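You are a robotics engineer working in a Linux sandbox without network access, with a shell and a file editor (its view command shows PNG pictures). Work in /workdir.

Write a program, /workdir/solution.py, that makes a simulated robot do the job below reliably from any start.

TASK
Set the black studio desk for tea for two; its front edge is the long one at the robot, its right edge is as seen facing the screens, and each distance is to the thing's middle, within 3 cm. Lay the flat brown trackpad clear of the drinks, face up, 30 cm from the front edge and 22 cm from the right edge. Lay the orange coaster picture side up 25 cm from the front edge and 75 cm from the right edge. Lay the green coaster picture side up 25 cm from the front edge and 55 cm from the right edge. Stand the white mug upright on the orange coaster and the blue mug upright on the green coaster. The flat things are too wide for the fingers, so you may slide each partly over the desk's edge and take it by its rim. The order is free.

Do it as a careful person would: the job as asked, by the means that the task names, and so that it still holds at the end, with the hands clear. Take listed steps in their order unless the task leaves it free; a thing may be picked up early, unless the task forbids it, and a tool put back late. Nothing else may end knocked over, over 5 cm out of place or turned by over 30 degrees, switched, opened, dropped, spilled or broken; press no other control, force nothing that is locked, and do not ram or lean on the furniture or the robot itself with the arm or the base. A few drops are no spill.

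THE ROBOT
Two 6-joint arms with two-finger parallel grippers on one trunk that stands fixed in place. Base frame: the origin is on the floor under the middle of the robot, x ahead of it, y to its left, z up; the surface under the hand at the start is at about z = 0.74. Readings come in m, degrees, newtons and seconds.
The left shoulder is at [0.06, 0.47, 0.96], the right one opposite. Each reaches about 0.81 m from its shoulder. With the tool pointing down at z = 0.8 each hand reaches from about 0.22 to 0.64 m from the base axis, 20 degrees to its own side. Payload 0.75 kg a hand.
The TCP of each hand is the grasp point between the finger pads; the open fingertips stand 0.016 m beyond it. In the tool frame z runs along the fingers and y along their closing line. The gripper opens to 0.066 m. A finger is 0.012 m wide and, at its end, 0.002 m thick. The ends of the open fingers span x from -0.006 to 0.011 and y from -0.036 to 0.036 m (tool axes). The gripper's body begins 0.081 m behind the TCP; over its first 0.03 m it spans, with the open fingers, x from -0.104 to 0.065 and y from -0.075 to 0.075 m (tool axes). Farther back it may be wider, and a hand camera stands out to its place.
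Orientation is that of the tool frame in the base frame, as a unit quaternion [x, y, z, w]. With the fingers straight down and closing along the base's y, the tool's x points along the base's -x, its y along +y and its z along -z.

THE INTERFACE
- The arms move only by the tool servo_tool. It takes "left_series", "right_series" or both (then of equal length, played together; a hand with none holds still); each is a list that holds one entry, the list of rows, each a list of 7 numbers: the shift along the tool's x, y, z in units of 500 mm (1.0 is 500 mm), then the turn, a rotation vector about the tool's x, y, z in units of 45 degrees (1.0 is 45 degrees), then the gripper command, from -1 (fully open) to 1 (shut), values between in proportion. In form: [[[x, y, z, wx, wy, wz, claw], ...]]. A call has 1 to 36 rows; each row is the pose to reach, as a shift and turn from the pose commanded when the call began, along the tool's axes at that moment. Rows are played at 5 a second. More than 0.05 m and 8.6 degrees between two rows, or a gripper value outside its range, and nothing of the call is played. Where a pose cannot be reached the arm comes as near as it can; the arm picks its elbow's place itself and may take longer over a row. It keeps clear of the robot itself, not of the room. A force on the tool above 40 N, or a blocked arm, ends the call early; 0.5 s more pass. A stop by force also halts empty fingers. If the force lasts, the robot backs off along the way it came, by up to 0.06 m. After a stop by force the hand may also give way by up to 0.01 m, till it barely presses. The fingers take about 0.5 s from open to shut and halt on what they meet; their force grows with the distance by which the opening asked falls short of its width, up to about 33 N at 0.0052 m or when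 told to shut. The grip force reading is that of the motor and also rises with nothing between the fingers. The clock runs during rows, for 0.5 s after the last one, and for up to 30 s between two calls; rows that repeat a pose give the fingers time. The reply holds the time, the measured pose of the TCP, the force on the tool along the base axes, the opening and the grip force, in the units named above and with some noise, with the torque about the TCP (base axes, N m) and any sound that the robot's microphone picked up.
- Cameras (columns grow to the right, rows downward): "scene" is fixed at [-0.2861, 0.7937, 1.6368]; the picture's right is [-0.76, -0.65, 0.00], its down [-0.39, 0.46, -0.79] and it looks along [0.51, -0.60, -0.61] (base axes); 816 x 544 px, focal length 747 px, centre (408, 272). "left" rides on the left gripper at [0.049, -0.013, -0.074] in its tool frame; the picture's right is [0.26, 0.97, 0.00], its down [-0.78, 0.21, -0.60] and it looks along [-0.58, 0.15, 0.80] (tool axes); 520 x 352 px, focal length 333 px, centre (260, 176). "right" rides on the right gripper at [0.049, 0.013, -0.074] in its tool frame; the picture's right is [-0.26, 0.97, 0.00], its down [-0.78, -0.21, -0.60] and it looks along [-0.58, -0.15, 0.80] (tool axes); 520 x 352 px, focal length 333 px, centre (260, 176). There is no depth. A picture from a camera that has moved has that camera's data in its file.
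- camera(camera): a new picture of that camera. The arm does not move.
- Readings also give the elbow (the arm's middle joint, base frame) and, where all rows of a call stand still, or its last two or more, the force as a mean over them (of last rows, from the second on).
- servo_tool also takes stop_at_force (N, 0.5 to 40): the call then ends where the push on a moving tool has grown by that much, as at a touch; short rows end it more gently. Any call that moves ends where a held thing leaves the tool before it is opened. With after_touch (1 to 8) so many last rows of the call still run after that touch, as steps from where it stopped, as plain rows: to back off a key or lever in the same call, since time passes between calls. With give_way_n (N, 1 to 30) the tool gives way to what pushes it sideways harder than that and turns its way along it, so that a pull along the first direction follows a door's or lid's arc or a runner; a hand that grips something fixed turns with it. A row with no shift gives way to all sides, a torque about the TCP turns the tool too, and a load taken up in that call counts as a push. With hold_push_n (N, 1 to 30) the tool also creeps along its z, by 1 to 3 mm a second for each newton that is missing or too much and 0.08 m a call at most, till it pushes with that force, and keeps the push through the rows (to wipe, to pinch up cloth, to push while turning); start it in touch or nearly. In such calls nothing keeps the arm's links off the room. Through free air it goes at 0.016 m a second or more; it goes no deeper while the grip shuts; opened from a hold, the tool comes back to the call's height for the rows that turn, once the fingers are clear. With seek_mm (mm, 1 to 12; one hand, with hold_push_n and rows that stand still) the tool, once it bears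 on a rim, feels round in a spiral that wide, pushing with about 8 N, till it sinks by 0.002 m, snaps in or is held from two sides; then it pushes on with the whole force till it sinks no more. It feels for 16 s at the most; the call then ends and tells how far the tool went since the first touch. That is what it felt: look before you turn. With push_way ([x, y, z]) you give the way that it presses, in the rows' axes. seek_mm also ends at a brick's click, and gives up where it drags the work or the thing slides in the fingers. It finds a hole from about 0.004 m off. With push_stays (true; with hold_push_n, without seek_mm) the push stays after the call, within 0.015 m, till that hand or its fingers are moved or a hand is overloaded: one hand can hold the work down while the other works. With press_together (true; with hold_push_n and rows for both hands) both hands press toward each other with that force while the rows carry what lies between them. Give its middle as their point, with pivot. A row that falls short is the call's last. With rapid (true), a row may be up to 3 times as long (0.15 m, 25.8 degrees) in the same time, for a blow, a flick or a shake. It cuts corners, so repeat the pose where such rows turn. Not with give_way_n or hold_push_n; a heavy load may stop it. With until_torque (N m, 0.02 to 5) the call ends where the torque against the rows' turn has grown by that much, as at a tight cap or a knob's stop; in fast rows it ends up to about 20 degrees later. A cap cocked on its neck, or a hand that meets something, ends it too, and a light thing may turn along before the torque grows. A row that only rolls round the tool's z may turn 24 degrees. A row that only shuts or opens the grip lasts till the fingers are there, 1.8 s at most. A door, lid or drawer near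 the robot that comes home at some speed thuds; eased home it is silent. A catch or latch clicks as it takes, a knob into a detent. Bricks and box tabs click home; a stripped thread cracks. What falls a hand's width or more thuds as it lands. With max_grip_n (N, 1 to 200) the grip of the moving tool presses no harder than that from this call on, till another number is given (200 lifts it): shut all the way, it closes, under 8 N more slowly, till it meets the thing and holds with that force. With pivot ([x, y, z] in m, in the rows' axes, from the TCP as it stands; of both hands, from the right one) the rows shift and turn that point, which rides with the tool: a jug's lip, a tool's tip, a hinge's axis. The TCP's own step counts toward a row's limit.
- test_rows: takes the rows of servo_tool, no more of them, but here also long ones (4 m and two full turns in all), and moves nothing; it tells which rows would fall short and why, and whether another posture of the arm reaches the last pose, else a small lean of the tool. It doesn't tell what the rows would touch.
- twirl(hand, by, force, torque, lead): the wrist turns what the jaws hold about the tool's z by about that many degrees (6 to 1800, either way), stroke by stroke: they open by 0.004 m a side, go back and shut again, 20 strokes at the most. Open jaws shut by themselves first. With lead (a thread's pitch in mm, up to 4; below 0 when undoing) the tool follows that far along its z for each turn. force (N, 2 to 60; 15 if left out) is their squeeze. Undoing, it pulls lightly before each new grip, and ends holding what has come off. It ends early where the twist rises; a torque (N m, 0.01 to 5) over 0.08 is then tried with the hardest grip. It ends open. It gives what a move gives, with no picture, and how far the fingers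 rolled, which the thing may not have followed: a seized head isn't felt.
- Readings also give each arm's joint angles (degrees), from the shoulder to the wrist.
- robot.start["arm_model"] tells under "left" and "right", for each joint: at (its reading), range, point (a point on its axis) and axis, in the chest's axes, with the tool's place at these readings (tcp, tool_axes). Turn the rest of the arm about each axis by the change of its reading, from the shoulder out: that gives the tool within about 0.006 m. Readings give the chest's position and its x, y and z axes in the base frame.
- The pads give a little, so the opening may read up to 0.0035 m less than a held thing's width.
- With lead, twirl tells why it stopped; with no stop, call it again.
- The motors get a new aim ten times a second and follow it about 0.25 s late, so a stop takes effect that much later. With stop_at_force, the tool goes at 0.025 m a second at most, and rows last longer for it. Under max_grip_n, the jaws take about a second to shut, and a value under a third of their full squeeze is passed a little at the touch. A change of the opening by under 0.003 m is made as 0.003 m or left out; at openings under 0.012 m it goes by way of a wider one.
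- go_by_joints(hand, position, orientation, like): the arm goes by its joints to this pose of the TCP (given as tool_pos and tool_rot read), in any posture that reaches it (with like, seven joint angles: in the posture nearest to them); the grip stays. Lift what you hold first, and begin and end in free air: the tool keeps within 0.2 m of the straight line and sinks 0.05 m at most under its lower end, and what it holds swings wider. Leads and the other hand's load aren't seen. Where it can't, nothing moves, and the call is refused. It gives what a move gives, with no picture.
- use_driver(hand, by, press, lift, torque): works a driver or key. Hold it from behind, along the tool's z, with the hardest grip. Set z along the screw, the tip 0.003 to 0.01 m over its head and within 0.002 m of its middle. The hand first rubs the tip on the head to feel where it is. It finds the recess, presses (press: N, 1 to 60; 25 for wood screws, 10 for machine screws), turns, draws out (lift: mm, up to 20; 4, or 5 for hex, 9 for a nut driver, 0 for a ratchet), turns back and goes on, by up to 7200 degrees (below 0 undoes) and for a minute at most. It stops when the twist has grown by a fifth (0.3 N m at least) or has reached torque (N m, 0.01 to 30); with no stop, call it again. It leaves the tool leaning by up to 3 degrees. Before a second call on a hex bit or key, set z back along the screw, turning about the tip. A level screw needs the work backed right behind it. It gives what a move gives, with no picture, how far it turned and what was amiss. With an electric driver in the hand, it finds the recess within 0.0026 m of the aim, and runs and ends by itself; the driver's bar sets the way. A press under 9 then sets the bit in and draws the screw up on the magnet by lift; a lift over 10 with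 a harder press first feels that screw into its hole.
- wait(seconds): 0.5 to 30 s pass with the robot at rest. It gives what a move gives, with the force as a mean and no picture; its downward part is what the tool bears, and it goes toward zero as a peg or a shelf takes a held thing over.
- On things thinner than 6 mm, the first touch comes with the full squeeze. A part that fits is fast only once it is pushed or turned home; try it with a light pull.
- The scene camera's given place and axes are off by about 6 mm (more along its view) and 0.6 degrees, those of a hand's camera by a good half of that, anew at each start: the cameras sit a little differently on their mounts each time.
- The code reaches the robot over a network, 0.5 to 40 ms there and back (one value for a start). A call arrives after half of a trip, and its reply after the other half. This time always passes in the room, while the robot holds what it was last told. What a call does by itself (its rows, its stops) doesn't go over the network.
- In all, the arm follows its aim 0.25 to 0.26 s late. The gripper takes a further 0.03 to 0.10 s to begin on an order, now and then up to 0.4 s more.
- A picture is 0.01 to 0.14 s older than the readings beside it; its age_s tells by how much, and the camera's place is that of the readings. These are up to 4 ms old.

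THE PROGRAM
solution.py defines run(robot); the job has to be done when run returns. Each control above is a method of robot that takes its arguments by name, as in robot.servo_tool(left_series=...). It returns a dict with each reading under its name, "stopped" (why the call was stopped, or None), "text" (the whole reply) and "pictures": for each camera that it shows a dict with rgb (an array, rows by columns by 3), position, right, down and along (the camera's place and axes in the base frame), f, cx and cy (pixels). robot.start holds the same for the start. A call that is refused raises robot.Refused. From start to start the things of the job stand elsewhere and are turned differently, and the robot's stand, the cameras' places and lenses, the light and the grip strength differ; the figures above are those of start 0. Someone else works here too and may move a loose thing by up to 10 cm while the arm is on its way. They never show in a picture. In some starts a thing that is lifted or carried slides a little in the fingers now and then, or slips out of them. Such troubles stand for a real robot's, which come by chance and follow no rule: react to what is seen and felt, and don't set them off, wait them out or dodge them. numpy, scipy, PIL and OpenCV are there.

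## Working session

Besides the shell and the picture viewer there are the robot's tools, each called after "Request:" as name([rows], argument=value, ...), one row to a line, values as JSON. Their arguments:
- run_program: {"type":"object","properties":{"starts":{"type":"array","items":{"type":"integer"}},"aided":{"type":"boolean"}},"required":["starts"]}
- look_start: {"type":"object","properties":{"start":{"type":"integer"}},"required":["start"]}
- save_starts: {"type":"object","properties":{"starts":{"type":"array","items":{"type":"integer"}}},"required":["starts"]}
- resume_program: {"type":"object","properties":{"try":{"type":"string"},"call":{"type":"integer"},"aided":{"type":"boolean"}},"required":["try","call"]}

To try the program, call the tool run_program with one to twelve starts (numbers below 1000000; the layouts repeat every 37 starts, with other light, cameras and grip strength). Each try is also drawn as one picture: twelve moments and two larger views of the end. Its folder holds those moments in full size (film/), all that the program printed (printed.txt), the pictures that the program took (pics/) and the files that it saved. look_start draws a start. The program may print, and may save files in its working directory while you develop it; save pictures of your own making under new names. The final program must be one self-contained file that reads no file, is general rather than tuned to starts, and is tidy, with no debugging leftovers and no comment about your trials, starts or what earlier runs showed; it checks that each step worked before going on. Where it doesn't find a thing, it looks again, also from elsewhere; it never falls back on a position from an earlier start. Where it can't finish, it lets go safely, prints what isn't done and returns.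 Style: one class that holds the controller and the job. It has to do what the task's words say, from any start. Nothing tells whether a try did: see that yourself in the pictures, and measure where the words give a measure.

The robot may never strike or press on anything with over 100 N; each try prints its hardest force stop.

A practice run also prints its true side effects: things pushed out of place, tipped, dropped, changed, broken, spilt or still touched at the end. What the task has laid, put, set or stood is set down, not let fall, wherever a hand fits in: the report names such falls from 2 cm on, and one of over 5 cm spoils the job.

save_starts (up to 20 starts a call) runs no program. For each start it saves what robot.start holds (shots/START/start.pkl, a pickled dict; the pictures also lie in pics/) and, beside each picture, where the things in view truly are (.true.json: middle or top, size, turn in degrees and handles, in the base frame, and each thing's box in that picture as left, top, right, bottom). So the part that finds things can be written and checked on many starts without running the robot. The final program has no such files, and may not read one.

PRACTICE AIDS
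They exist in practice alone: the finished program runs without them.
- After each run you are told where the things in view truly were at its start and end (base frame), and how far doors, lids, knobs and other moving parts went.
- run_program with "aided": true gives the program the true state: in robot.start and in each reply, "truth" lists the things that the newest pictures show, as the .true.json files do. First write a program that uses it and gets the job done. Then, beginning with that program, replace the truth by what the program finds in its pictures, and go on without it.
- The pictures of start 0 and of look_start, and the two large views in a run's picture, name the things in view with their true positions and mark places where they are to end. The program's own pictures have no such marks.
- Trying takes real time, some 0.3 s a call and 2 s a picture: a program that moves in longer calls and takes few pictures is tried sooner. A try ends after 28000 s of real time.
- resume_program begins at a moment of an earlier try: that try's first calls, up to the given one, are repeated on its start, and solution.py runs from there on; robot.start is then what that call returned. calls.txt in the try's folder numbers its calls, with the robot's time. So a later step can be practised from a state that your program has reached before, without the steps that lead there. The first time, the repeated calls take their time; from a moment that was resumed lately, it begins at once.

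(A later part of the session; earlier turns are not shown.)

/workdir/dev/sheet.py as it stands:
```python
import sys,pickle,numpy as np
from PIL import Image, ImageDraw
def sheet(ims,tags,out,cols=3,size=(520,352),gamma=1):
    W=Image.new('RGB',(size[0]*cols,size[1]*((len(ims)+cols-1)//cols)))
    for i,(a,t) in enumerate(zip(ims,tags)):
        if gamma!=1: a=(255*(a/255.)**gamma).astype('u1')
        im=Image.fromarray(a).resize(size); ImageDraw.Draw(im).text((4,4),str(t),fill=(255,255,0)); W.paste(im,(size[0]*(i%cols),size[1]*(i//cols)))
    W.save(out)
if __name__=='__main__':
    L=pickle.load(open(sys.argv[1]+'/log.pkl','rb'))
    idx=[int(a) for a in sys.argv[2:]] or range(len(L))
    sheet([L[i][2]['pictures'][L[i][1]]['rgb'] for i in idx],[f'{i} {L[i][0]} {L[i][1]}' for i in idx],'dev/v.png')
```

```bash
cd /workdir; cat dev/wrap.py dev/drop.py; cat dev/rp.py; ls runs/016_start39 runs/016_start39/pics | head -50
```

```text
# ======== development wrapper
import pickle, sys, time
np.set_printoptions(suppress=True, linewidth=220, precision=1)
class Dev(TeaSetter):
    def __init__(s, robot):
        s.f = open('trace.txt', 'w'); s.L = []; s.T = {}; s.tc = None; s.quiet = False
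        super().__init__(robot); s.tr(robot.start)
    def p(s, *a): print(*a, file=s.f, flush=True)
    def tr(s, r):
        for t in r.get('truth', []):
            if t['name'] == 'studio desk top': s.tc = np.array([t['top'][0]-.355, t['top'][1]-.64])
        for t in r.get('truth', []):
            if t['name'] in ('trackpad', 'printed coaster', 'mug') and s.tc is not None:
                c = np.array(t['centre'][:2]); a = np.radians(t['yaw']); v = c[1]-s.tc[1]
                if t['name'] == 'mug': n = 'white mug' if v > .66 else 'blue mug'; c = c-.019*heading(a)
                elif t['name'] == 'trackpad': n = 'trackpad'
                else: n = 'orange coaster' if v > .63 else 'green coaster'
                s.T[n] = (c, t['yaw'], t['tilt'], t['foot_top_z'][0])
    def look(s, hand, pose=None):
        if pose is not None:
            s.quiet = True; s.travel(hand, pose); s.quiet = False
        r = s.robot.camera(camera=hand); s.tr(r)
        r['mem'] = pickle.dumps((s.state, s.cov, s.known, s.desk_colours, s.corner))
        v = s.study(hand, r['pictures'][hand]); s.L.append((f'{s.pose(hand)[3:].round()}', hand, {**{k: x for k, x in s.reading.items() if k != 'pictures'}, **r}))
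        line = f'look {len(s.L)-1} t{s.reading["clock"]:.0f} {hand[0]} {(s.pose(hand)*[1e3,1e3,1e3,1,1]).round().astype(int)}'
        for n, x in v.verdicts.items():
            if x: line += f' | {n[:3]} {x[0]} {s.info[n]}' + (str(((s.place(n)[:2]-s.T[n][0])*1e3).round().astype(int)) if n in s.T else '')
            elif s.info.get(n): line += f' | ({n[:3]} {s.info[n]})'
        s.p(line); return v
    def slippage(s, mug, held):
        d = super().slippage(mug, held); s.p(f'   slip {d*1e3:.0f}'); return d
    info = {}
    def fit(s, *a):
        f = super().fit(*a); s.fits.append(f); return f
    def sight(s, view, name):
        s.fits = []; r = super().sight(view, name)
        b = max(s.fits, key=lambda f: 2*f.support-f.seen) if s.fits else None
        s.info[name] = f'{b.support}/{b.seen} c{b.contrast:.1f} s{b.strain:.0f} ' if b and (r or (b.support > 13 and name in s.known)) else ''
        return r
    cur = None
    tgt = None
    def move(s, hand, pose, **k):
        s.tgt = pose; return super().move(hand, pose, **k)
    def play(s, hand, path=(), **k):
        pose, s.tgt = s.tgt, None
        ok = super().play(hand, path, **k); R = s.reading; s.tr(R)
        if (s.cur and not s.quiet) or not ok:
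            t = s.T.get(s.cur)
            s.p(f'   mv {hand[0]}', {a: b for a, b in k.items() if a in ('opening', 'push')} or '', (s.pose(hand)*[1e3,1e3,1e3,1,1]).round().astype(int), 'lack', None if pose is None else ((pose-s.pose(hand))[:3]*1e3).round().astype(int),
                'F', np.round(R[hand+'_wrist_force']).astype(int), 'w', R[hand+'_grip_width'], 'q', np.round(R[hand+'_joint angles'])[3:].astype(int), (t[0]*1e3).round().astype(int) if t else '', t[1:] if t else '', R['stopped'] or '')
        return ok
    def do(s, plan, f):
        s.p(f'PLAN {plan.name} {plan.hand} yaw {plan.yaw:.0f} leans {plan.leans} off {plan.offset*1e3} cost {plan.cost:.1f} from {s.place(plan.name)[:2]*1e3} to {plan.goal*1e3} corner {s.corner*1e3} true {s.tc*1e3 if s.tc is not None else 0}' + (f' handle {np.degrees(s.handle_bearings(plan.name))}' if plan.name in COASTER_OF else ''))
        s.cur = plan.name; f(plan); s.rise(plan.hand); s.cur = None
    def slide(s, plan): s.do(plan, super().slide)
    def carry(s, plan): s.do(plan, super().carry)
def run(robot):
    d = Dev(robot)
    try: d.run()
    finally:
        pickle.dump(d.L, open('log.pkl', 'wb')); d.p('END', d.reading['clock'], d.corner, d.tries, time.process_time())

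class Drop(Dev):
    def slippage(s, mug, held):
        n = s.__dict__.setdefault('n', {}); n[mug] = n.get(mug, 0) + 1
        k = 2 + (int(abs(s.robot.start['left_tool_pos'][0]) * 1e4) + len(mug)) % 4
        if n[mug] == k:
            s.p('   FORCED DROP', k); s.play(held.hand, opening=0.02, hold=3); s.play(held.hand, opening=0, hold=3)
        return super().slippage(mug, held)
Dev_ = Dev
def run(robot):
    d = Drop(robot)
    try: d.run()
    finally:
        pickle.dump(d.L, open('log.pkl', 'wb')); d.p('END', d.reading['clock'], d.corner, d.tries, time.process_time())
"""replay: rp.py RUN idx:name ..."""
import sys,pickle,numpy as np,cv2
sys.path.insert(0,'dev')
from types import SimpleNamespace
import main as S,warnings; warnings.simplefilter('ignore')
from sheet import sheet
def replay(run,want,ims,tags):
    L=pickle.load(open(f'runs/{run}/log.pkl','rb')); s=int(run.split('start')[1])%37
    st=pickle.load(open(f'shots/{s}/start.pkl','rb'))
    class R(S.TeaSetter):
        def fit(s,view,name,guess,like,mask):
            f=super().fit(view,name,guess,like,mask); s.fits.append(f); return f
        def sight(s,view,name):
            s.fits=[]; r=super().sight(view,name)
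            if (s.i,name[0]) in want:
                im=s.rgb.copy(); mask=s.unhidden(view,name); im[mask==0]//=2; tag=f'{run[4:]} {s.i} {name} {r}'
                if s.fits:
                    f=max(s.fits,key=lambda f:2*f.support-f.seen); s.aim_view(view,f.state)
                    sh=s.shape(name,f.state[S.SLOT['sighting']][None],view.eye); px,n=(a[0] for a in s.normals(view,sh)); d=((sh.rim[0]-view.eye)@view.axes[2])[:,None]; gr=np.clip(.27/d,1,3); off,stg=s.snap(view,px,n*gr,2.5); o2,s2=s.snap(view,px,n*gr,4); mm=np.where((s2>.08)&(s.pick(mask,px)>0),o2*gr[:,0]*d[:,0]/.333*np.sign(((px-px.mean(0))*n).sum(1)),np.nan); tag+=' '+str([round(float(np.nanmedian(x)),1) for x in np.split(mm,[20,32,44])])+' z%.0f'%((view.eye[2]-view.read_eye[2])*1e3)
                    for q,o,g in zip(px,off,stg): cv2.circle(im,tuple(np.clip(q,-99,999).round().astype(int)),1,(0,255,0) if g>S.EDGE_FLOOR[name] and abs(o)<1.5 else (255,0,0),-1)
                    tag+=f' {f.support}/{f.seen} c{f.contrast:.2f}'; s.aim_view(view,s.state)
                ims.append(im); tags.append(tag)
            return r
    c=R(SimpleNamespace(start=st))
    for i,(tag,cam,r) in enumerate(L[:max(i for i,_ in want)+1]):
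        if 'mem' in r: c.state,c.cov,c.known,c.desk_colours,c.corner=pickle.loads(r['mem'])
        if 'mem' in r and i not in [j for j,_ in want]: continue
        c.i=i; c.reading=r; c.rgb=r['pictures'][cam]['rgb']; c.study(cam,r['pictures'][cam])
if __name__=='__main__':
    ims=[];tags=[]
    for a in sys.argv[1:]:
        run,*w=a.split(','); replay(run,[(int(x[:-1]),x[-1]) for x in w],ims,tags)
    sheet(ims,tags,'dev/v.png',cols=3); print(*tags,sep='\n')
runs/016_start39:
calls.txt
film
film.png
log.pkl
pics
printed.txt
solution.py
trace.txt

runs/016_start39/pics:
000_left.json
000_left.png
000_right.json
000_right.png
000_scene.json
000_scene.png
004_left.json
004_left.png
006_left.json
006_left.png
009_left.json
009_left.png
012_right.json
012_right.png
015_right.json
015_right.png
018_right.json
018_right.png
020_right.json
020_right.png
024_left.json
024_left.png
028_left.json
028_left.png
040_left.json
040_left.png
042_left.json
042_left.png
047_right.json
047_right.png
059_right.json
059_right.png
063_left.json
063_left.png
066_left.json
066_left.png
069_left.json
069_left.png
071_left.json
```

```bash
cd /workdir; cp dev/main.py solution.py; grep -n -E "FORCED|PLAN|END" runs/016_start39/trace.txt | cut -c1-200; grep -n "^look" runs/016_start39/trace.txt | cut -c1-190 | sed -n 14,60p
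```

```text
9:PLAN orange coaster left yaw -37 leans (0, 0) off [-0.  0.] cost 0.0 from [387.8 161.8] to [498. 200.] corner [ 248. -550.] true [ 250. -550.]
22:PLAN green coaster right yaw 53 leans (5, 25) off [-0. -0.] cost 1.0 from [331.1 -28.5] to [498.   0.] corner [ 248. -550.] true [ 250. -550.]
36:PLAN white mug left yaw -18 leans (5, 5) off [11.2 34.8] cost 0.0 from [470.1 442.6] to [495.3 201. ] corner [ 248. -550.] true [ 250. -550.] handle [340. 350.]
66:   FORCED DROP 5
79:PLAN white mug left yaw -29 leans (0, 0) off [17.6 32. ] cost 0.0 from [495.2 264.6] to [499.7 192.4] corner [ 248. -550.] true [ 250. -550.] handle [340.]
115:PLAN orange coaster left yaw -32 leans (5, 0) off [-0.  0.] cost 0.0 from [503.1 187.8] to [498. 200.] corner [ 248. -550.] true [ 250. -550.]
129:PLAN blue mug right yaw 40 leans (25, 25) off [ 23.3 -28.1] cost 2.4 from [ 573.3 -151.5] to [495.2   3.7] corner [ 248. -550.] true [ 250. -550.] handle [190.]
154:   FORCED DROP 4
171:PLAN blue mug left yaw -16 leans (25, 25) off [10.3 35. ] cost 2.4 from [500.   15.8] to [494.9   3.6] corner [ 248. -550.] true [ 250. -550.] handle [180. 190. 200.]
195:PLAN blue mug right yaw 21 leans (20, 20) off [ 13.2 -34. ] cost 2.6 from [504.5   3.6] to [328. -80.] corner [ 248. -550.] true [ 250. -550.] handle [190. 200.]
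240:PLAN green coaster left yaw -47 leans (15, 25) off [-0.  0.] cost 1.1 from [473.1  38.3] to [498.   0.] corner [ 248. -550.] true [ 250. -550.]
247:PLAN green coaster left yaw -47 leans (15, 25) off [-0.  0.] cost 1.1 from [473.6  39.3] to [498.   0.] corner [ 248. -550.] true [ 250. -550.]
262:PLAN trackpad right yaw 89 leans (0, 0) off [-0. -0.] cost 0.5 from [ 310.7 -249.8] to [ 548. -330.] corner [ 248. -550.] true [ 250. -550.]
319:END 641.4 [ 0.2 -0.5] {'trackpad': 1, 'orange coaster': 2, 'green coaster': 3, 'white mug': 2, 'blue mug': 3} 80.597395324
35:look 13 t89 l [400 423 941  -4  -5] | whi t 64/64 c0.9 s0 [-2  1]
39:look 14 t92 l [489 477 883 -18   5] | whi t 11/13 c-0.1 s0 [-2  1]
41:look 15 t94 l [482 478 858 -18   5] | whi t 20/22 c0.8 s0 [-2  1]
43:look 16 t96 l [485 476 810 -18   5] | whi t 26/26 c0.9 s0 [-2  1]
76:look 17 t129 l [427 226 942   3  -5] | (whi 29/64 c0.8 s0 ) | ora t 23/23 c0.8 s0 [-5  8]
77:look 18 t131 l [425 272 946 -42  -5] | (whi 26/59 c0.6 s0 ) | ora t 31/31 c0.8 s0 [-5  6]
78:look 19 t135 l [464 188 950  48  -5] | whi t 40/64 c0.8 s0 [-1 10] | ora t 26/27 c0.8 s0 [-4  3]
82:look 20 t140 l [518 292 874 -29   0] | whi t 17/23 c0.7 s0 [0 8]
84:look 21 t142 l [519 293 858 -29   0] | whi t 15/21 c0.3 s0 [1 8]
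86:look 22 t144 l [517 294 810 -29   0] | (whi 17/26 c0.2 s0 )
90:look 23 t150 l [436 234 947   5  -5] | (whi 32/64 c0.8 s0 ) | ora t 28/29 c0.7 s0 [-3  2]
91:look 24 t152 l [428 285 941 -40  -5] | (whi 29/64 c0.5 s0 ) | ora t 29/30 c0.8 s0 [-3  2]
92:look 25 t156 l [471 199 952  50  -5] | (whi 38/64 c0.8 s0 ) | ora t 23/25 c0.7 s0 [-2  2]
93:look 26 t159 l [381 211 928   0  -5] | ora m 31/38 c0.6 s0 [-12 -27]
94:look 27 t161 l [489 193 948   7   5] | ora t 18/24 c0.4 s0 [-12 -26]
95:look 28 t164 l [381 358 934   4  -5]
96:look 29 t166 l [531 350 946   7  -5]
97:look 30 t169 l [378  86 941 -14  -5] | gre t 37/41 c0.7 s0 [-4  0] | ora m 30/30 c0.9 s0 [-2  0]
98:look 31 t171 l [242 185 935  17  -5] | ora m 31/34 c0.6 s0 [-14 -23]
99:look 32 t174 l [428  69 946  -5  15] | gre t 26/29 c0.8 s0 [-4  0] | ora m 42/54 c0.8 s0 [-1  0]
100:look 33 t177 l [240 344 935  12  -5]
101:look 34 t180 l [229  65 944   3  -5] | gre t 44/44 c0.6 s0 [-5  1] | ora t 53/64 c0.8 s0 [-3  0]
102:look 35 t184 l [376 512 936  -5  -5]
103:look 36 t186 l [530 502 941   7  -5]
104:look 37 t191 r [375 -76 940  31  -5] | blu t 12/12 c0.9 s0 [-1  2] | gre t 64/64 c0.6 s0 [-4  1]
105:look 38 t196 l [241 488 942  16  -5]
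106:look 39 t201 r [432 -44 944   7  15] | blu t 29/31 c0.7 s0 [-2  1] | gre t 32/36 c0.6 s0 [-5  1] | ora t 16/16 c0.7 s0 [-3  0]
107:look 40 t204 r [241  -8 921 -16  -5] | gre t 36/36 c0.5 s0 [-4  1]
108:look 41 t206 r [ 376 -181  946    3   -5] | blu t 59/64 c1.0 s0 [-2  1] | tra t 25/25 c0.8 s0 [-3  2]
109:look 42 t210 r [ 560 -328  951   85    5] | blu t 57/64 c0.8 s0 [-1  2] | gre t 28/30 c0.4 s0 [-4  1]
110:look 43 t216 r [ 241 -164  935  -14   -5] | blu t 16/16 c1.0 s0 [-1  2] | tra t 45/46 c0.8 s1 [-2  2]
111:look 44 t218 r [ 373 -330  946    0   -5] | (tra 14/14 c0.7 s0 )
112:look 45 t220 r [ 529 -325  940   -4   -5]
113:look 46 t224 r [ 238 -320  935   -6   -5] | tra t 44/44 c0.8 s0 [-1  2]
114:look 47 t228 l [410 159 940  -2  -5] | gre t 14/14 c0.3 s0 [-4  1] | ora t 51/64 c0.7 s0 [-3  0]
118:look 48 t232 l [515 182 791 -32   5] | ora t 24/26 c0.8 s0 [-3  0]
127:look 49 t246 l [415 168 946  -2  -5] | ora t 56/64 c0.8 s0 [-4  1]
128:look 50 t252 r [ 471 -129  942    2    5] | blu t 60/64 c1.0 s0 [-1  2] | gre t 20/22 c0.6 s0 [-5  1]
132:look 51 t257 r [ 591 -183  880   40   25] | blu t 16/17 c0.0 s0 [-1  3]
134:look 52 t258 r [ 593 -182  858   40   25] | blu t 19/20 c0.7 s0 [-1  3]
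137:look 53 t261 r [ 604 -175  815   40   25] | blu t 17/19 c0.9 s0 [-2  2]
170:look 54 t293 r [405 -52 944  48   5] | blu t 57/64 c0.9 s0 [-3  2] | (gre 16/30 c0.5 s0 ) | ora t 32/32 c0.9 s0 [-5 -1]
175:look 55 t301 l [502  54 887 -16  25] | blu t 13/16 c0.0 s0 [-3  1]
177:look 56 t303 l [505  51 864 -16  25] | blu t 18/19 c0.7 s0 [-3  1]
179:look 57 t305 l [515  48 819 -16  25] | blu t 16/19 c0.9 s0 [-3  1]
194:look 58 t326 l [406  59 949 -47   5] | blu t 57/64 c0.8 s0 [-4  0] | gre m 34/45 c0.5 s0 [-4  0] | ora t 27/27 c0.9 s0 [-4 -1]
199:look 59 t339 r [513 -33 884  21  20] | blu t 18/19 c0.7 s0 [-4  1]
```

View /workdir/runs/016_start39/film.png

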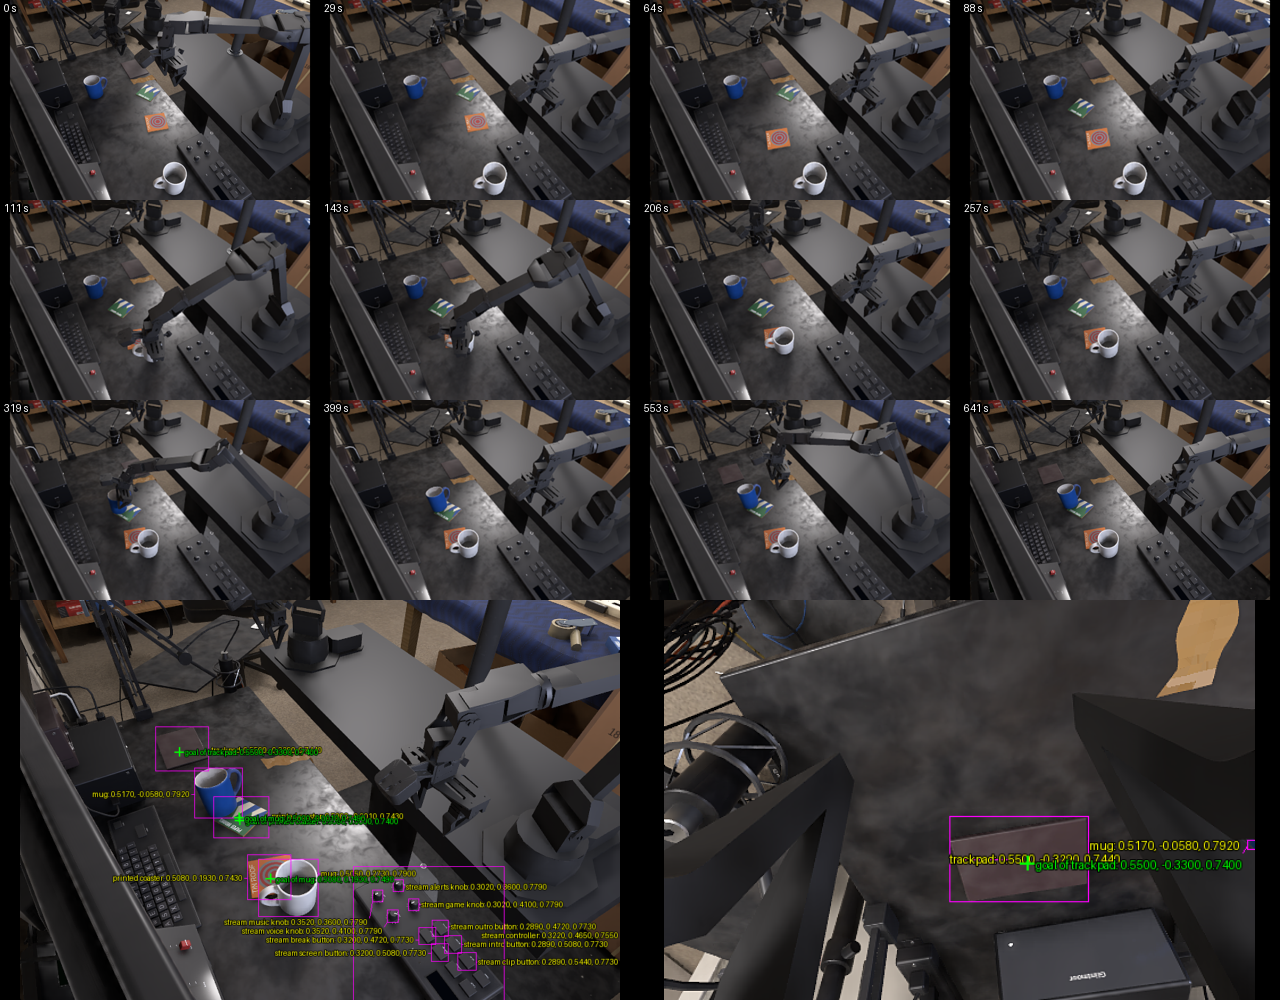

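```bash
cd /workdir; sed -n '55,92p' runs/016_start39/trace.txt | cut -c1-200; echo ...; sed -n '145,262p' runs/016_start39/trace.txt | cut -c1-185
```

```text
   slip 2
   mv l  [494 357 828 -18   5] lack [ 1  0 10] F [-10   3  -8] w 0.005 q [98  0 51 -4] [481 324] (-10.0, 1, 0.757) 
   mv l  [493 356 833 -18   5] lack [2 0 6] F [ -4   2 -11] w 0.005 q [97  0 53 -4] [480 323] (-10.0, 2, 0.759) 
   mv l  [494 356 836 -18   5] lack [1 1 2] F [ -3   1 -13] w 0.005 q [96  0 54 -4] [481 323] (-10.0, 2, 0.763) 
   mv l  [499 341 841 -18   5] lack [ -2  -2 -16] F [-12   4  -3] w 0.005 q [95  0 53 -2] [486 308] (-10.0, 1, 0.77) 
   slip 2
   mv l  [501 322 841 -18   5] lack [-3  0 -3] F [-18   6  -3] w 0.005 q [93 -1 53  1] [489 289] (-10.0, 1, 0.771) 
   slip 2
   mv l  [498 305 839 -18   5] lack [1 1 0] F [-18   7  -1] w 0.005 q [93 -1 53  3] [486 271] (-10.0, 1, 0.768) 
   slip 2
   mv l  [500 287 838 -18   5] lack [1 1 0] F [-18   9  -2] w 0.005 q [90 -1 54  5] [488 254] (-10.0, 1, 0.767) 
   FORCED DROP 5
   mv l {'opening': 0.02} [501 287 838 -18   5] lack None F [-14   6   0] w 0.0198 q [90 -1 54  5] [493 254] (-13.0, 8, 0.739) 
   mv l {'opening': 0} [501 286 839 -18   5] lack None F [-5  2  2] w 0.004 q [90 -1 54  5] [491 252] (-17.0, 3, 0.743) 
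   slip 24
   mv l {'push': 4} [505 285 839 -18   5] lack None F [-6  3  7] w 0.0036 q [90 -1 53  5] [493 250] (-18.0, 2, 0.744) 
   mv l {'push': 4} [505 285 839 -18   5] lack None F [-5  4 10] w 0.0036 q [90 -1 53  5] [494 250] (-18.0, 2, 0.744) 
   mv l {'opening': 0.043} [505 284 839 -18   5] lack None F [ 5 -2  2] w 0.0426 q [90  0 53  5] [496 255] (-18.0, 9, 0.739) 
   mv l  [513 281 876 -18  12] lack None F [17 -8 -2] w 0.0426 q [90 -1 52  5] [496 255] (-18.0, 9, 0.739) 
   mv l  [509 285 907 -18  12] lack [ 1 -2  3] F [-2  2 -9] w 0.0426 q [89 -2 58  5] [496 255] (-18.0, 9, 0.739) 
   mv l {'opening': 0.066} [509 285 908 -18  12] lack None F [ 1  0 -7] w 0.0653 q [88 -2 58  5] [496 255] (-18.0, 9, 0.739) 
look 17 t129 l [427 226 942   3  -5] | (whi 29/64 c0.8 s0 ) | ora t 23/23 c0.8 s0 [-5  8]
look 18 t131 l [425 272 946 -42  -5] | (whi 26/59 c0.6 s0 ) | ora t 31/31 c0.8 s0 [-5  6]
look 19 t135 l [464 188 950  48  -5] | whi t 40/64 c0.8 s0 [-1 10] | ora t 26/27 c0.8 s0 [-4  3]
PLAN white mug left yaw -29 leans (0, 0) off [17.6 32. ] cost 0.0 from [495.2 264.6] to [499.7 192.4] corner [ 248. -550.] true [ 250. -550.] handle [340.]
   mv l  [520 291 908 -29   0] lack [-3  4 -3] F [2 0 5] w 0.0653 q [75  0 73 -7] [496 255] (-18.0, 9, 0.739) 
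   mv l  [517 292 875 -29   0] lack [0 2 1] F [ 5 -2  6] w 0.0653 q [80  0 67 -7] [496 255] (-18.0, 9, 0.739) 
look 20 t140 l [518 292 874 -29   0] | whi t 17/23 c0.7 s0 [0 8]
   mv l  [519 293 858 -29   0] lack [-1  0 -1] F [ 4 -3  6] w 0.0426 q [81  0 65 -7] [496 255] (-18.0, 9, 0.739) 
look 21 t142 l [519 293 858 -29   0] | whi t 15/21 c0.3 s0 [1 8]
   mv l  [517 294 810 -29   0] lack [ 1 -2  1] F [ 2 -1  5] w 0.0426 q [84  0 58 -7] [496 255] (-18.0, 9, 0.739) 
look 22 t144 l [517 294 810 -29   0] | (whi 17/26 c0.2 s0 )
   mv l  [527 291 853 -29   7] lack None F [18 -7 -4] w 0.0426 q [84  0 58 -8] [496 255] (-18.0, 9, 0.739) 
   mv l  [523 294 905 -29   7] lack [ 0 -1  5] F [ -2   1 -10] w 0.0426 q [80  0 66 -9] [496 255] (-18.0, 9, 0.739) 
   mv l {'opening': 0.066} [524 294 908 -29   7] lack None F [ 9 -4 -3] w 0.0653 q [80  0 66 -8] [496 255] (-18.0, 9, 0.739) 
look 23 t150 l [436 234 947   5  -5] | (whi 32/64 c0.8 s0 ) | ora t 28/29 c0.7 s0 [-3  2]
look 24 t152 l [428 285 941 -40  -5] | (whi 29/64 c0.5 s0 ) | ora t 29/30 c0.8 s0 [-3  2]
look 25 t156 l [471 199 952  50  -5] | (whi 38/64 c0.8 s0 ) | ora t 23/25 c0.7 s0 [-2  2]
...
   mv r  [ 570 -114  831   40   25] lack [ 1  0 -1] F [-5 -3  0] w 0.0043 q [64  4 45 -6] [549 -86] (171.0, 5, 0.74) 
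   slip 10
   mv r  [ 568 -115  835   40   25] lack [ 3  1 13] F [-2 -1 -9] w 0.0043 q [63  4 48 -6] [547 -87] (171.0, 4, 0.746) 
   mv r  [ 571 -113  846   40   25] lack [0 0 2] F [ -5  -2 -12] w 0.0043 q [61  4 50 -6] [549 -86] (171.0, 4, 0.757) 
   mv r  [566 -99 849  40  25] lack [ -4   1 -19] F [-4 -3 -3] w 0.0043 q [61  3 49 -4] [546 -71] (171.0, 5, 0.757) 
   slip 10
   mv r  [555 -83 849  40  25] lack [ 0 -1 -1] F [ 8  6 -2] w 0.0043 q [61  2 48 -1] [535 -54] (171.0, 5, 0.757) 
   slip 10
   mv r  [545 -69 850  40  25] lack [ 2  1 -1] F [-16 -14  -4] w 0.0043 q [61  1 48  1] [525 -41] (171.0, 5, 0.757) 
   FORCED DROP 4
   mv r {'opening': 0.02} [545 -68 852  40  25] lack None F [-12 -10  -3] w 0.0205 q [61  1 48  1] [534 -40] (170.0, 3, 0.742) 
   mv r {'opening': 0} [545 -67 853  40  25] lack None F [-12  -9   0] w 0.005 q [60  1 49  1] [525 -39] (-177.0, 2, 0.744) 
   slip 2
   mv r  [541 -55 855  40  25] lack [-3  2 -7] F [-22 -20  -2] w 0.005 q [59  0 49  3] [523 -28] (-176.0, 4, 0.743) 
   slip 4
   mv r  [534 -40 855  40  25] lack [-4  2 -6] F [-16 -20   4] w 0.005 q [58 -2 49  5] [515 -13] (-176.0, 3, 0.743) 
   slip 4
   mv r  [523 -21 852  40  25] lack [-2 -1 -3] F [-18 -22   4] w 0.005 q [56 -3 49  8] [502   6] (-176.0, 0, 0.746) 
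   mv r  [527 -16 850  40  25] lack [ -5  -6 -18] F [ 7  3 15] w 0.005 q [56 -3 46  8] [506  11] (-176.0, 2, 0.744) 
   mv r {'push': 4} [526 -18 850  40  25] lack None F [-2 -4  7] w 0.005 q [56 -3 47  9] [505  11] (-177.0, 3, 0.744) 
   mv r {'push': 4} [525 -18 850  40  25] lack None F [ 2 -2  6] w 0.005 q [56 -3 47  9] [504  12] (-177.0, 3, 0.744) 
   mv r {'opening': 0.043} [525 -18 850  40  25] lack None F [-4 -3 -1] w 0.0432 q [56 -3 48  9] [503  14] (-177.0, 0, 0.746) 
   mv r  [522 -15 890  40  32] lack None F [ 0 -3 -8] w 0.0432 q [57 -3 48  8] [503  14] (-177.0, 0, 0.746) 
   mv r  [520 -17 913  40  32] lack [-1 -1 -3] F [ 5  4 -7] w 0.0432 q [57 -3 50  9] [503  14] (-177.0, 0, 0.746) 
   mv r {'opening': 0.066} [520 -17 914  40  32] lack None F [14 14 -3] w 0.066 q [57 -3 50  9] [503  14] (-177.0, 0, 0.746) 
look 54 t293 r [405 -52 944  48   5] | blu t 57/64 c0.9 s0 [-3  2] | (gre 16/30 c0.5 s0 ) | ora t 32/32 c0.9 s0 [-5 -1]
PLAN blue mug left yaw -16 leans (25, 25) off [10.3 35. ] cost 2.4 from [500.   15.8] to [494.9   3.6] corner [ 248. -550.] true [ 250. -550.] handle [180. 190. 200.]
   mv r  [ 248 -323 1017    0    0] lack [  2  -7 -17] F [11  9  3] w 0.066 q [122   1  80  39] [503  14] (-177.0, 0, 0.746) 
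   mv l  [499  56 905 -16  25] lack [-2 -2  0] F [-17  20  -2] w 0.0653 q [ 63 -16  55  38] [503  14] (-177.0, 0, 0.746) 
   mv l  [501  53 888 -16  25] lack [ 1  0 -3] F [-9 11  2] w 0.0653 q [ 63 -16  54  38] [503  14] (-177.0, 0, 0.746) 
look 55 t301 l [502  54 887 -16  25] | blu t 13/16 c0.0 s0 [-3  1]
   mv l  [505  51 864 -16  25] lack [2 1 2] F [-15  16   2] w 0.0426 q [ 63 -17  51  39] [503  14] (-177.0, 0, 0.746) 
look 56 t303 l [505  51 864 -16  25] | blu t 18/19 c0.7 s0 [-3  1]
   mv l  [515  48 819 -16  25] lack [2 0 1] F [-16  16   2] w 0.0426 q [ 61 -17  48  39] [503  14] (-177.0, 0, 0.746) 
look 57 t305 l [515  48 819 -16  25] | blu t 16/19 c0.9 s0 [-3  1]
   mv l {'opening': 0} [517  48 819 -16  25] lack None F [-10  10   3] w 0.0059 q [ 61 -17  48  39] [506  15] (-174.0, 4, 0.745) 
   slip 0
   mv l  [514  50 822 -16  25] lack [ 2 -2 19] F [-10  10  -5] w 0.005 q [ 60 -17  50  38] [506  17] (-172.0, 4, 0.742) 
   mv l  [516  49 835 -16  25] lack [ 0 -1  6] F [-8  8 -9] w 0.005 q [ 57 -16  53  37] [508  16] (-172.0, 4, 0.755) 
   mv l  [517  48 839 -17  25] lack [0 0 2] F [-7  7 -9] w 0.005 q [ 56 -16  54  36] [509  16] (-172.0, 4, 0.76) 
   mv l  [509  42 840 -17  25] lack [-1 -2  1] F [ -4   4 -10] w 0.005 q [ 56 -16  55  37] [501  10] (-172.0, 4, 0.76) 
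   mv l  [514  36 836 -17  25] lack [ -5   4 -31] F [ 5 -5  3] w 0.005 q [ 57 -17  51  39] [506   3] (-172.0, 6, 0.753) 
   mv l  [510  39 822 -16  25] lack [-2  1  1] F [ 14 -14   6] w 0.005 q [ 60 -18  49  40] [503   6] (-172.0, 6, 0.74) 
   mv l {'push': 4} [511  39 822 -16  25] lack None F [ 7 -7  6] w 0.005 q [ 60 -18  48  41] [503   5] (-171.0, 6, 0.74) 
   mv l {'push': 4} [511  38 822 -16  25] lack None F [ 10 -11   7] w 0.005 q [ 60 -18  48  41] [504   4] (-171.0, 6, 0.74) 
   mv l {'opening': 0.043} [511  39 822 -16  25] lack None F [-7  8  0] w 0.0429 q [ 60 -18  48  41] [508   4] (-166.0, 0, 0.746) 
   mv l  [514  33 868 -17  31] lack None F [ 0  1 -8] w 0.0429 q [ 61 -18  48  41] [508   4] (-166.0, 0, 0.746) 
   mv l  [504  37 910 -17  31] lack [-1 -1  0] F [-1  4 -9] w 0.0429 q [ 60 -21  55  41] [508   4] (-166.0, 0, 0.746) 
   mv l {'opening': 0.066} [504  37 911 -17  31] lack None F [ 4 -3 -6] w 0.0657 q [ 60 -21  55  41] [508   4] (-166.0, 0, 0.746) 
look 58 t326 l [406  59 949 -47   5] | blu t 57/64 c0.8 s0 [-4  0] | gre m 34/45 c0.5 s0 [-4  0] | ora t 27/27 c0.9 s0 [-4 -1]
PLAN blue mug right yaw 21 leans (20, 20) off [ 13.2 -34. ] cost 2.6 from [504.5   3.6] to [328. -80.] corner [ 248. -550.] true [ 250. -550.] handle [190. 200.]
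   mv l  [ 279  378 1016    0    0] lack [  1   2 -16] F [12 -6  4] w 0.0657 q [121  -1  80  23] [508   4] (-166.0, 0, 0.746) 
   mv r  [507 -38 910  21  20] lack [ 1  4 -5] F [-20 -22  -4] w 0.066 q [49 -8 66 29] [508   4] (-166.0, 0, 0.746) 
   mv r  [512 -33 884  21  20] lack [-1  0  1] F [-20 -22  -1] w 0.066 q [47 -8 66 29] [508   4] (-166.0, 0, 0.746) 
look 59 t339 r [513 -33 884  21  20] | blu t 18/19 c0.7 s0 [-4  1]
   mv r  [516 -29 868  21  20] lack [ 0 -2 -2] F [-6 -6  3] w 0.0429 q [46 -9 63 29] [508   4] (-166.0, 0, 0.746) 
look 60 t341 r [516 -29 868  21  20] | blu t 19/20 c0.7 s0 [-4  1]
   mv r  [523 -27 817  21  20] lack [1 0 2] F [-22 -21   3] w 0.0429 q [46 -9 59 29] [508   4] (-166.0, 0, 0.746) 
look 61 t343 r [523 -27 817  21  20] | blu t 21/22 c0.9 s0 [-4  1]
   mv r {'opening': 0} [524 -27 817  21  20] lack None F [-10  -8   4] w 0.0063 q [46 -9 59 29] [508   4] (-165.0, 1, 0.745) 
   slip 0
   mv r  [521 -30 820  21  20] lack [ 2  4 19] F [-17 -16  -6] w 0.0063 q [45 -9 61 29] [506  -1] (-165.0, 2, 0.745) 
   mv r  [525 -27 843  21  20] lack [-1  0 -4] F [-19 -20  -6] w 0.0063 q [40 -8 66 28] [510   3] (-165.0, 2, 0.768) 
   mv r  [513 -34 822  21  17] lack [-4  0 17] F [-24 -25  -2] w 0.0063 q [47 -9 62 29] [498  -5] (-165.0, 2, 0.747) stopped in row 2 (right hand): the force on the tool passed its limi
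   mv r {'push': 4} [516 -32 819  21  17] lack None F [-9 -9  6] w 0.0063 q [47 -9 61 29] [501  -2] (-166.0, 1, 0.745) 
   mv r {'push': 4} [516 -32 819  21  17] lack None F [-8 -9  6] w 0.0063 q [47 -9 61 29] [501  -2] (-166.0, 1, 0.745) 
   mv r {'opening': 0.043} [517 -32 817  21  17] lack None F [-5 -4  4] w 0.0432 q [47 -9 61 29] [504  -8] (-166.0, 8, 0.74) 
   mv r  [523 -26 865  21  23] lack None F [13 15 -5] w 0.0432 q [47 -9 60 30] [506 -12] (-165.0, 11, 0.737) 
   mv r  [515 -31 908  21  23] lack [-1  1  2] F [-4 -5 -9] w 0.0432 q [ 46 -10  66  30] [506 -12] (-165.0, 11, 0.737) 
   mv r {'opening': 0.066} [515 -30 908  21  23] lack None F [ 4  4 -6] w 0.066 q [ 46 -10  66  29] [506 -12] (-165.0, 11, 0.737) 
look 62 t360 r [408 -56 949  47   5] | (blu 28/64 c0.8 s0 ) | gre t 30/30 c0.6 s0 [-3  2] | ora t 27/28 c0.9 s0 [-5  0]
look 63 t363 r [283  34 956   2  25] | (blu 28/64 c0.8 s0 ) | gre t 44/44 c0.5 s0 [-3  2] | ora t 19/24 c0.6 s0 [-4  0]
look 64 t368 r [ 468 -150  942   92   15] | (blu 30/64 c0.6 s0 ) | (gre 14/16 c0.2 s0 )
look 65 t372 r [377 -75 939  31  -5] | (gre 21/26 c0.5 s0 )
look 66 t378 l [374  85 938 -14  -5] | gre t 41/53 c0.4 s0 [-3  2] | ora t 28/28 c0.9 s0 [-4  0]
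look 67 t384 r [425 -43 949   7  15] | (gre 15/18 c0.1 s0 ) | ora t 18/18 c0.7 s0 [-4  0]
look 68 t390 l [432  73 942  -5  15] | (gre 17/29 c0.2 s0 ) | ora t 51/57 c0.8 s0 [-4  0]
look 69 t396 r [245 -14 943 -16  -5] | (gre 24/41 c0.3 s0 )
look 70 t402 l [227  62 942   3  -5] | gre t 52/64 c0.4 s0 [-4  1] | ora t 58/64 c0.9 s1 [-4  0]
look 71 t407 r [ 375 -184  944    3   -5] | tra t 24/24 c0.8 s0 [-1  2]
look 72 t409 r [ 491 -164  940   -5    5]
look 73 t414 l [376 213 943   0  -5] | ora t 54/64 c0.8 s0 [-4  0]
look 74 t416 l [492 190 939   7   5] | ora t 28/34 c0.8 s0 [-4  0]
look 75 t421 r [ 238 -163  944  -14   -5] | tra t 45/46 c0.8 s0 [-1  2]
look 76 t425 l [231 196 943  17  -5] | ora t 31/40 c0.8 s0 [-4  0]
look 77 t429 r [ 371 -335  943    0   -5] | (tra 15/16 c0.8 s0 )
look 78 t431 r [ 532 -324  941   -4   -5]
look 79 t435 l [376 357 942   4  -5]
look 80 t438 l [535 348 939   7  -5]
look 81 t442 r [ 234 -321  947   -6   -5] | tra t 43/43 c0.8 s0 [-1  2]
look 82 t444 l [236 346 945  12  -5]
look 83 t447 l [371 514 937  -5  -5]
look 84 t449 l [535 506 939   7  -5]
look 85 t452 l [244 489 938  16  -5]
look 86 t456 l [383  84 945 -46  -5] | gre t 42/64 c0.4 s1 [-4  1] | ora t 42/49 c0.8 s0 [-4  0]
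PLAN green coaster left yaw -47 leans (15, 25) off [-0.  0.] cost 1.1 from [473.1  38.3] to [498.   0.] corner [ 248. -550.] true [ 250. -550.]
   mv l  [464  47 907 -47  15] lack [-1  2 -2] F [-5  4  3] w 0.0657 q [60 -1 64  0] [477  37] (-64.0, 0, 0.74) 
   mv l  [475  40 788 -47  15] lack [ 0 -3  2] F [-7  8  4] w 0.0657 q [62 -1 51  0] [477  37] (-64.0, 0, 0.74) 
look 87 t460 l [475  40 788 -47  15] | (gre 19/25 c0.7 s0 )
   mv l  [485  30 834 -47  22] lack None F [ 12 -14  -5] w 0.0657 q [62 -1 51 -1] [477  37] (-64.0, 0, 0.74) 
   mv l  [476  39 911 -47  22] lack [-1  2 -1] F [-2  3 -9] w 0.0657 q [61 -1 60  0] [477  37] (-64.0, 0, 0.74) 
look 88 t466 l [336  38 950 -16   5] | gre t 49/64 c0.4 s0 [-3  2] | ora t 20/22 c0.4 s0 [-4 -1]
PLAN green coaster left yaw -47 leans (15, 25) off [-0.  0.] cost 1.1 from [473.6  39.3] to [498.   0.] corner [ 248. -550.] true [ 250. -550.]
   mv l  [460  53 918 -47  15] lack [  4  -3 -13] F [-17  17  -2] w 0.0657 q [61 -1 65  0] [477  37] (-64.0, 0, 0.74) 
   mv l  [473  39 790 -47  15] lack [ 2 -2  0] F [-17  18   5] w 0.0657 q [62 -1 51  0] [477  37] (-64.0, 0, 0.74) 
look 89 t470 l [473  39 790 -47  15] | (gre 18/25 c0.6 s0 )
   mv l  [477  35 772 -47  15] lack [0 1 0] F [-18  19   4] w 0.0327 q [59 -1 51  0] [477  37] (-64.0, 0, 0.74) 
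   mv l {'push': 12} [482  31 763 -47  15] lack None F [-16  16  15] w 0.0327 q [59 -1 49  0] [478  36] (-64.0, 0, 0.74) 
   mv l {'push': 12} [509  -4 764 -47  25] lack [-5 -2  0] F [-16  19  15] w 0.0327 q [54 -2 40  1] [505   1] (-64.0, 0, 0.74) 
   mv l {'push': 12} [509  -6 764 -47  25] lack [-5 -1  0] F [ 7 -4 13] w 0.0327 q [54 -2 39  1] [505   1] (-64.0, 0, 0.74) 
   mv l {'push': 12} [509  -6 764 -47  25] lack [-5  0  0] F [ 16 -12  14] w 0.0327 q [55 -2 38  2] [505   0] (-64.0, 0, 0.74) 
   mv l {'push': 12} [508  -6 764 -46  25] lack [-5  0  0] F [13 -7 14] w 0.0323 q [56 -3 36  3] [505   0] (-64.0, 0, 0.74) 
   mv l  [499 -15 793 -46  32] lack None F [ 16 -16  -8] w 0.0327 q [59 -3 36  4] [500  -1] (-63.0, 0, 0.74) 
   mv l  [478   6 913 -46  32] lack [-4  5 -3] F [ 16 -19  -2] w 0.0327 q [66 -3 45  3] [500  -1] (-63.0, 0, 0.74) 
   mv l {'opening': 0.066} [477   7 912 -46  32] lack None F [ 16 -19  -1] w 0.0657 q [66 -3 45  3] [500  -1] (-63.0, 0, 0.74) 
look 90 t486 l [368  45 942 -32   5] | gre t 52/64 c0.4 s0 [-4  1] | ora t 43/43 c0.8 s1 [-4 -1]
look 91 t492 r [ 238 -191  945  -19   -5] | tra t 55/56 c0.8 s0 [0 2]
PLAN trackpad right yaw 89 leans (0, 0) off [-0. -0.] cost 0.5 from [ 310.7 -249.8] to [ 548. -330.] corner [ 248. -550.] true [ 250. -550.]
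```

```bash
cd /workdir; python3 dev/rp.py 016_start39,17w,18w,19w,23w,24w,25w
```

```text
start39 17 white mug None [0.1, -1.3, -0.2, 1.1] z4 29/64 c0.82
start39 18 white mug None [0.0, 0.4, 0.6, 0.8] z4 26/59 c0.59
start39 19 white mug there [0.0, -2.6, 1.5, 0.8] z3 42/64 c0.76
start39 23 white mug None [0.0, -1.4, -0.0, 0.6] z4 31/64 c0.78
start39 24 white mug None [nan, nan, nan, nan] z3 0/7 c0.66
start39 25 white mug None [0.0, -2.6, 1.3, 0.6] z3 39/64 c0.76
```

```bash
cd /workdir; for d in runs/01[2-6]_*; do echo "$d $(grep -E '^   slip|^PLAN.*mug|FORCED' $d/trace.txt | sed -E 's/^PLAN (white|blue) mug.*/|\1/; s/   slip //; s/   FORCED DROP.*/DROP/' | tr '\n' ' ')"; done; cat dev/carry.py
```

```text
runs/012_start39 |white |blue 
runs/012_start42 |white |blue 
runs/012_start44 |white |blue 
runs/012_start48 |white |blue 
runs/012_start50 |white |blue 
runs/012_start51 |white |blue 
runs/012_start52 |white |blue 
runs/012_start53 |white |blue |blue 
runs/013_start54 |white |blue 
runs/013_start55 |white |blue 
runs/013_start56 |white |blue 
runs/013_start59 |blue |white 
runs/013_start61 |white |blue |blue |blue 
runs/013_start62 |white |blue 
runs/013_start63 |white |blue 
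runs/013_start64 |white |blue 
runs/013_start65 |white |blue 
runs/013_start66 |white |blue 
runs/013_start67 |white |blue 
runs/013_start69 |white |blue |blue 
runs/014_start1 |white 0 0 0 0 0 0 0 |blue 12 6 12 6 6 6 6 
runs/014_start61 |white 0 0 0 0 0 0 0 |blue |blue 0 0 2 0 2 2 
runs/014_start69 |white |white 0 2 0 0 0 0 0 |blue 0 0 0 0 0 0 |blue 0 2 
runs/015_start70 |white |white 0 0 0 0 0 0 |blue 2 2 2 2 2 2 
runs/015_start71 |white 0 2 2 2 2 2 |blue 2 2 2 2 2 2 2 
runs/015_start73 |white 2 2 2 2 2 2 2 |blue 0 0 0 0 0 0 0 
runs/015_start74 |white 0 0 0 0 0 0 |blue 0 12 12 10 12 12 
runs/015_start78 |white 0 0 0 0 0 0 0 |blue 6 6 6 6 6 6 6 
runs/015_start80 |white 0 2 2 2 2 2 2 |blue 0 0 0 2 12 12 
runs/015_start82 |white 2 2 2 2 0 0 |blue |blue 2 2 2 2 2 |blue 0 0 4 4 4 4 4 
runs/015_start83 |white 2 2 2 2 2 2 |blue 6 6 10 4 4 4 4 
runs/015_start86 |white 0 0 0 0 0 0 |blue 6 6 6 6 6 6 6 |blue 0 
runs/015_start94 |white 2 2 2 2 2 2 2 |blue 2 2 2 2 2 24 24 
runs/016_start39 |white 2 2 2 2 DROP 24 |white |blue 10 10 10 DROP 2 4 4 |blue 0 |blue 0 
runs/016_start54 |white 2 2 DROP 26 |white |white 2 2 2 2 2 2 |blue 6 DROP 8 |blue |blue 0 18 18 18 18 18 |blue 0 6 
runs/016_start63 |white 0 DROP 26 |white 0 0 0 0 0 |blue 0 0 0 0 DROP 6 6 6 |blue 0 2 2 2 2 2 2 |blue 2 2 2 2 2 2 2 
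import sys,re,numpy as np
for d in sys.argv[1:]:
    out=[];cur=None
    for l in open(d+'/trace.txt'):
        if l.startswith('PLAN'):
            m=re.match(r'PLAN (.*?) (left|right) yaw (\S+) leans \((\d+), (\d+)\)',l)
            cur=dict(n=m[1],h=m[2][0],lean=m[4],rows=[]);out.append(cur)
        elif l.startswith('   mv') and cur is not None:
            m=re.search(r'\[([^\]]*)\] lack .* F \[([^\]]*)\] w (\S+) q \[[^\]]*\] \[([^\]]*)\] \(([^)]*)\)',l)
            if m:
                f=lambda s:np.array([float(x) for x in s.replace(',',' ').split()])
                cur['rows'].append((f(m[1]),f(m[2]),float(m[3]),f(m[4]),f(m[5])))
    s=d[5:]+':'
    for c in out:
        R=c['rows']
        if not R: s+=f" {c['n'][0]}{c['h']}-";continue
        Fm=max(np.linalg.norm(r[1]) for r in R)
        if 'mug' in c['n']:
            H=[r for r in R if r[2]<0.013]
            if not H: s+=f" {c['n'][0]}{c['h']}(nogrip)";continue
            rel=[r[0][2]-r[4][2]*1e3 for r in H]
            s+=f" {c['n'][0]}{c['h']}{c['lean']}(top {max(r[4][2] for r in H)*1e3-740:.0f} slip {max(rel)-rel[0]:.0f} tilt {max(r[4][1] for r in R):.0f} F{Fm:.0f})"
        else: s+=f" {c['n'][0]}{c['h']}{c['lean']}F{Fm:.0f}"
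    print(s)
```

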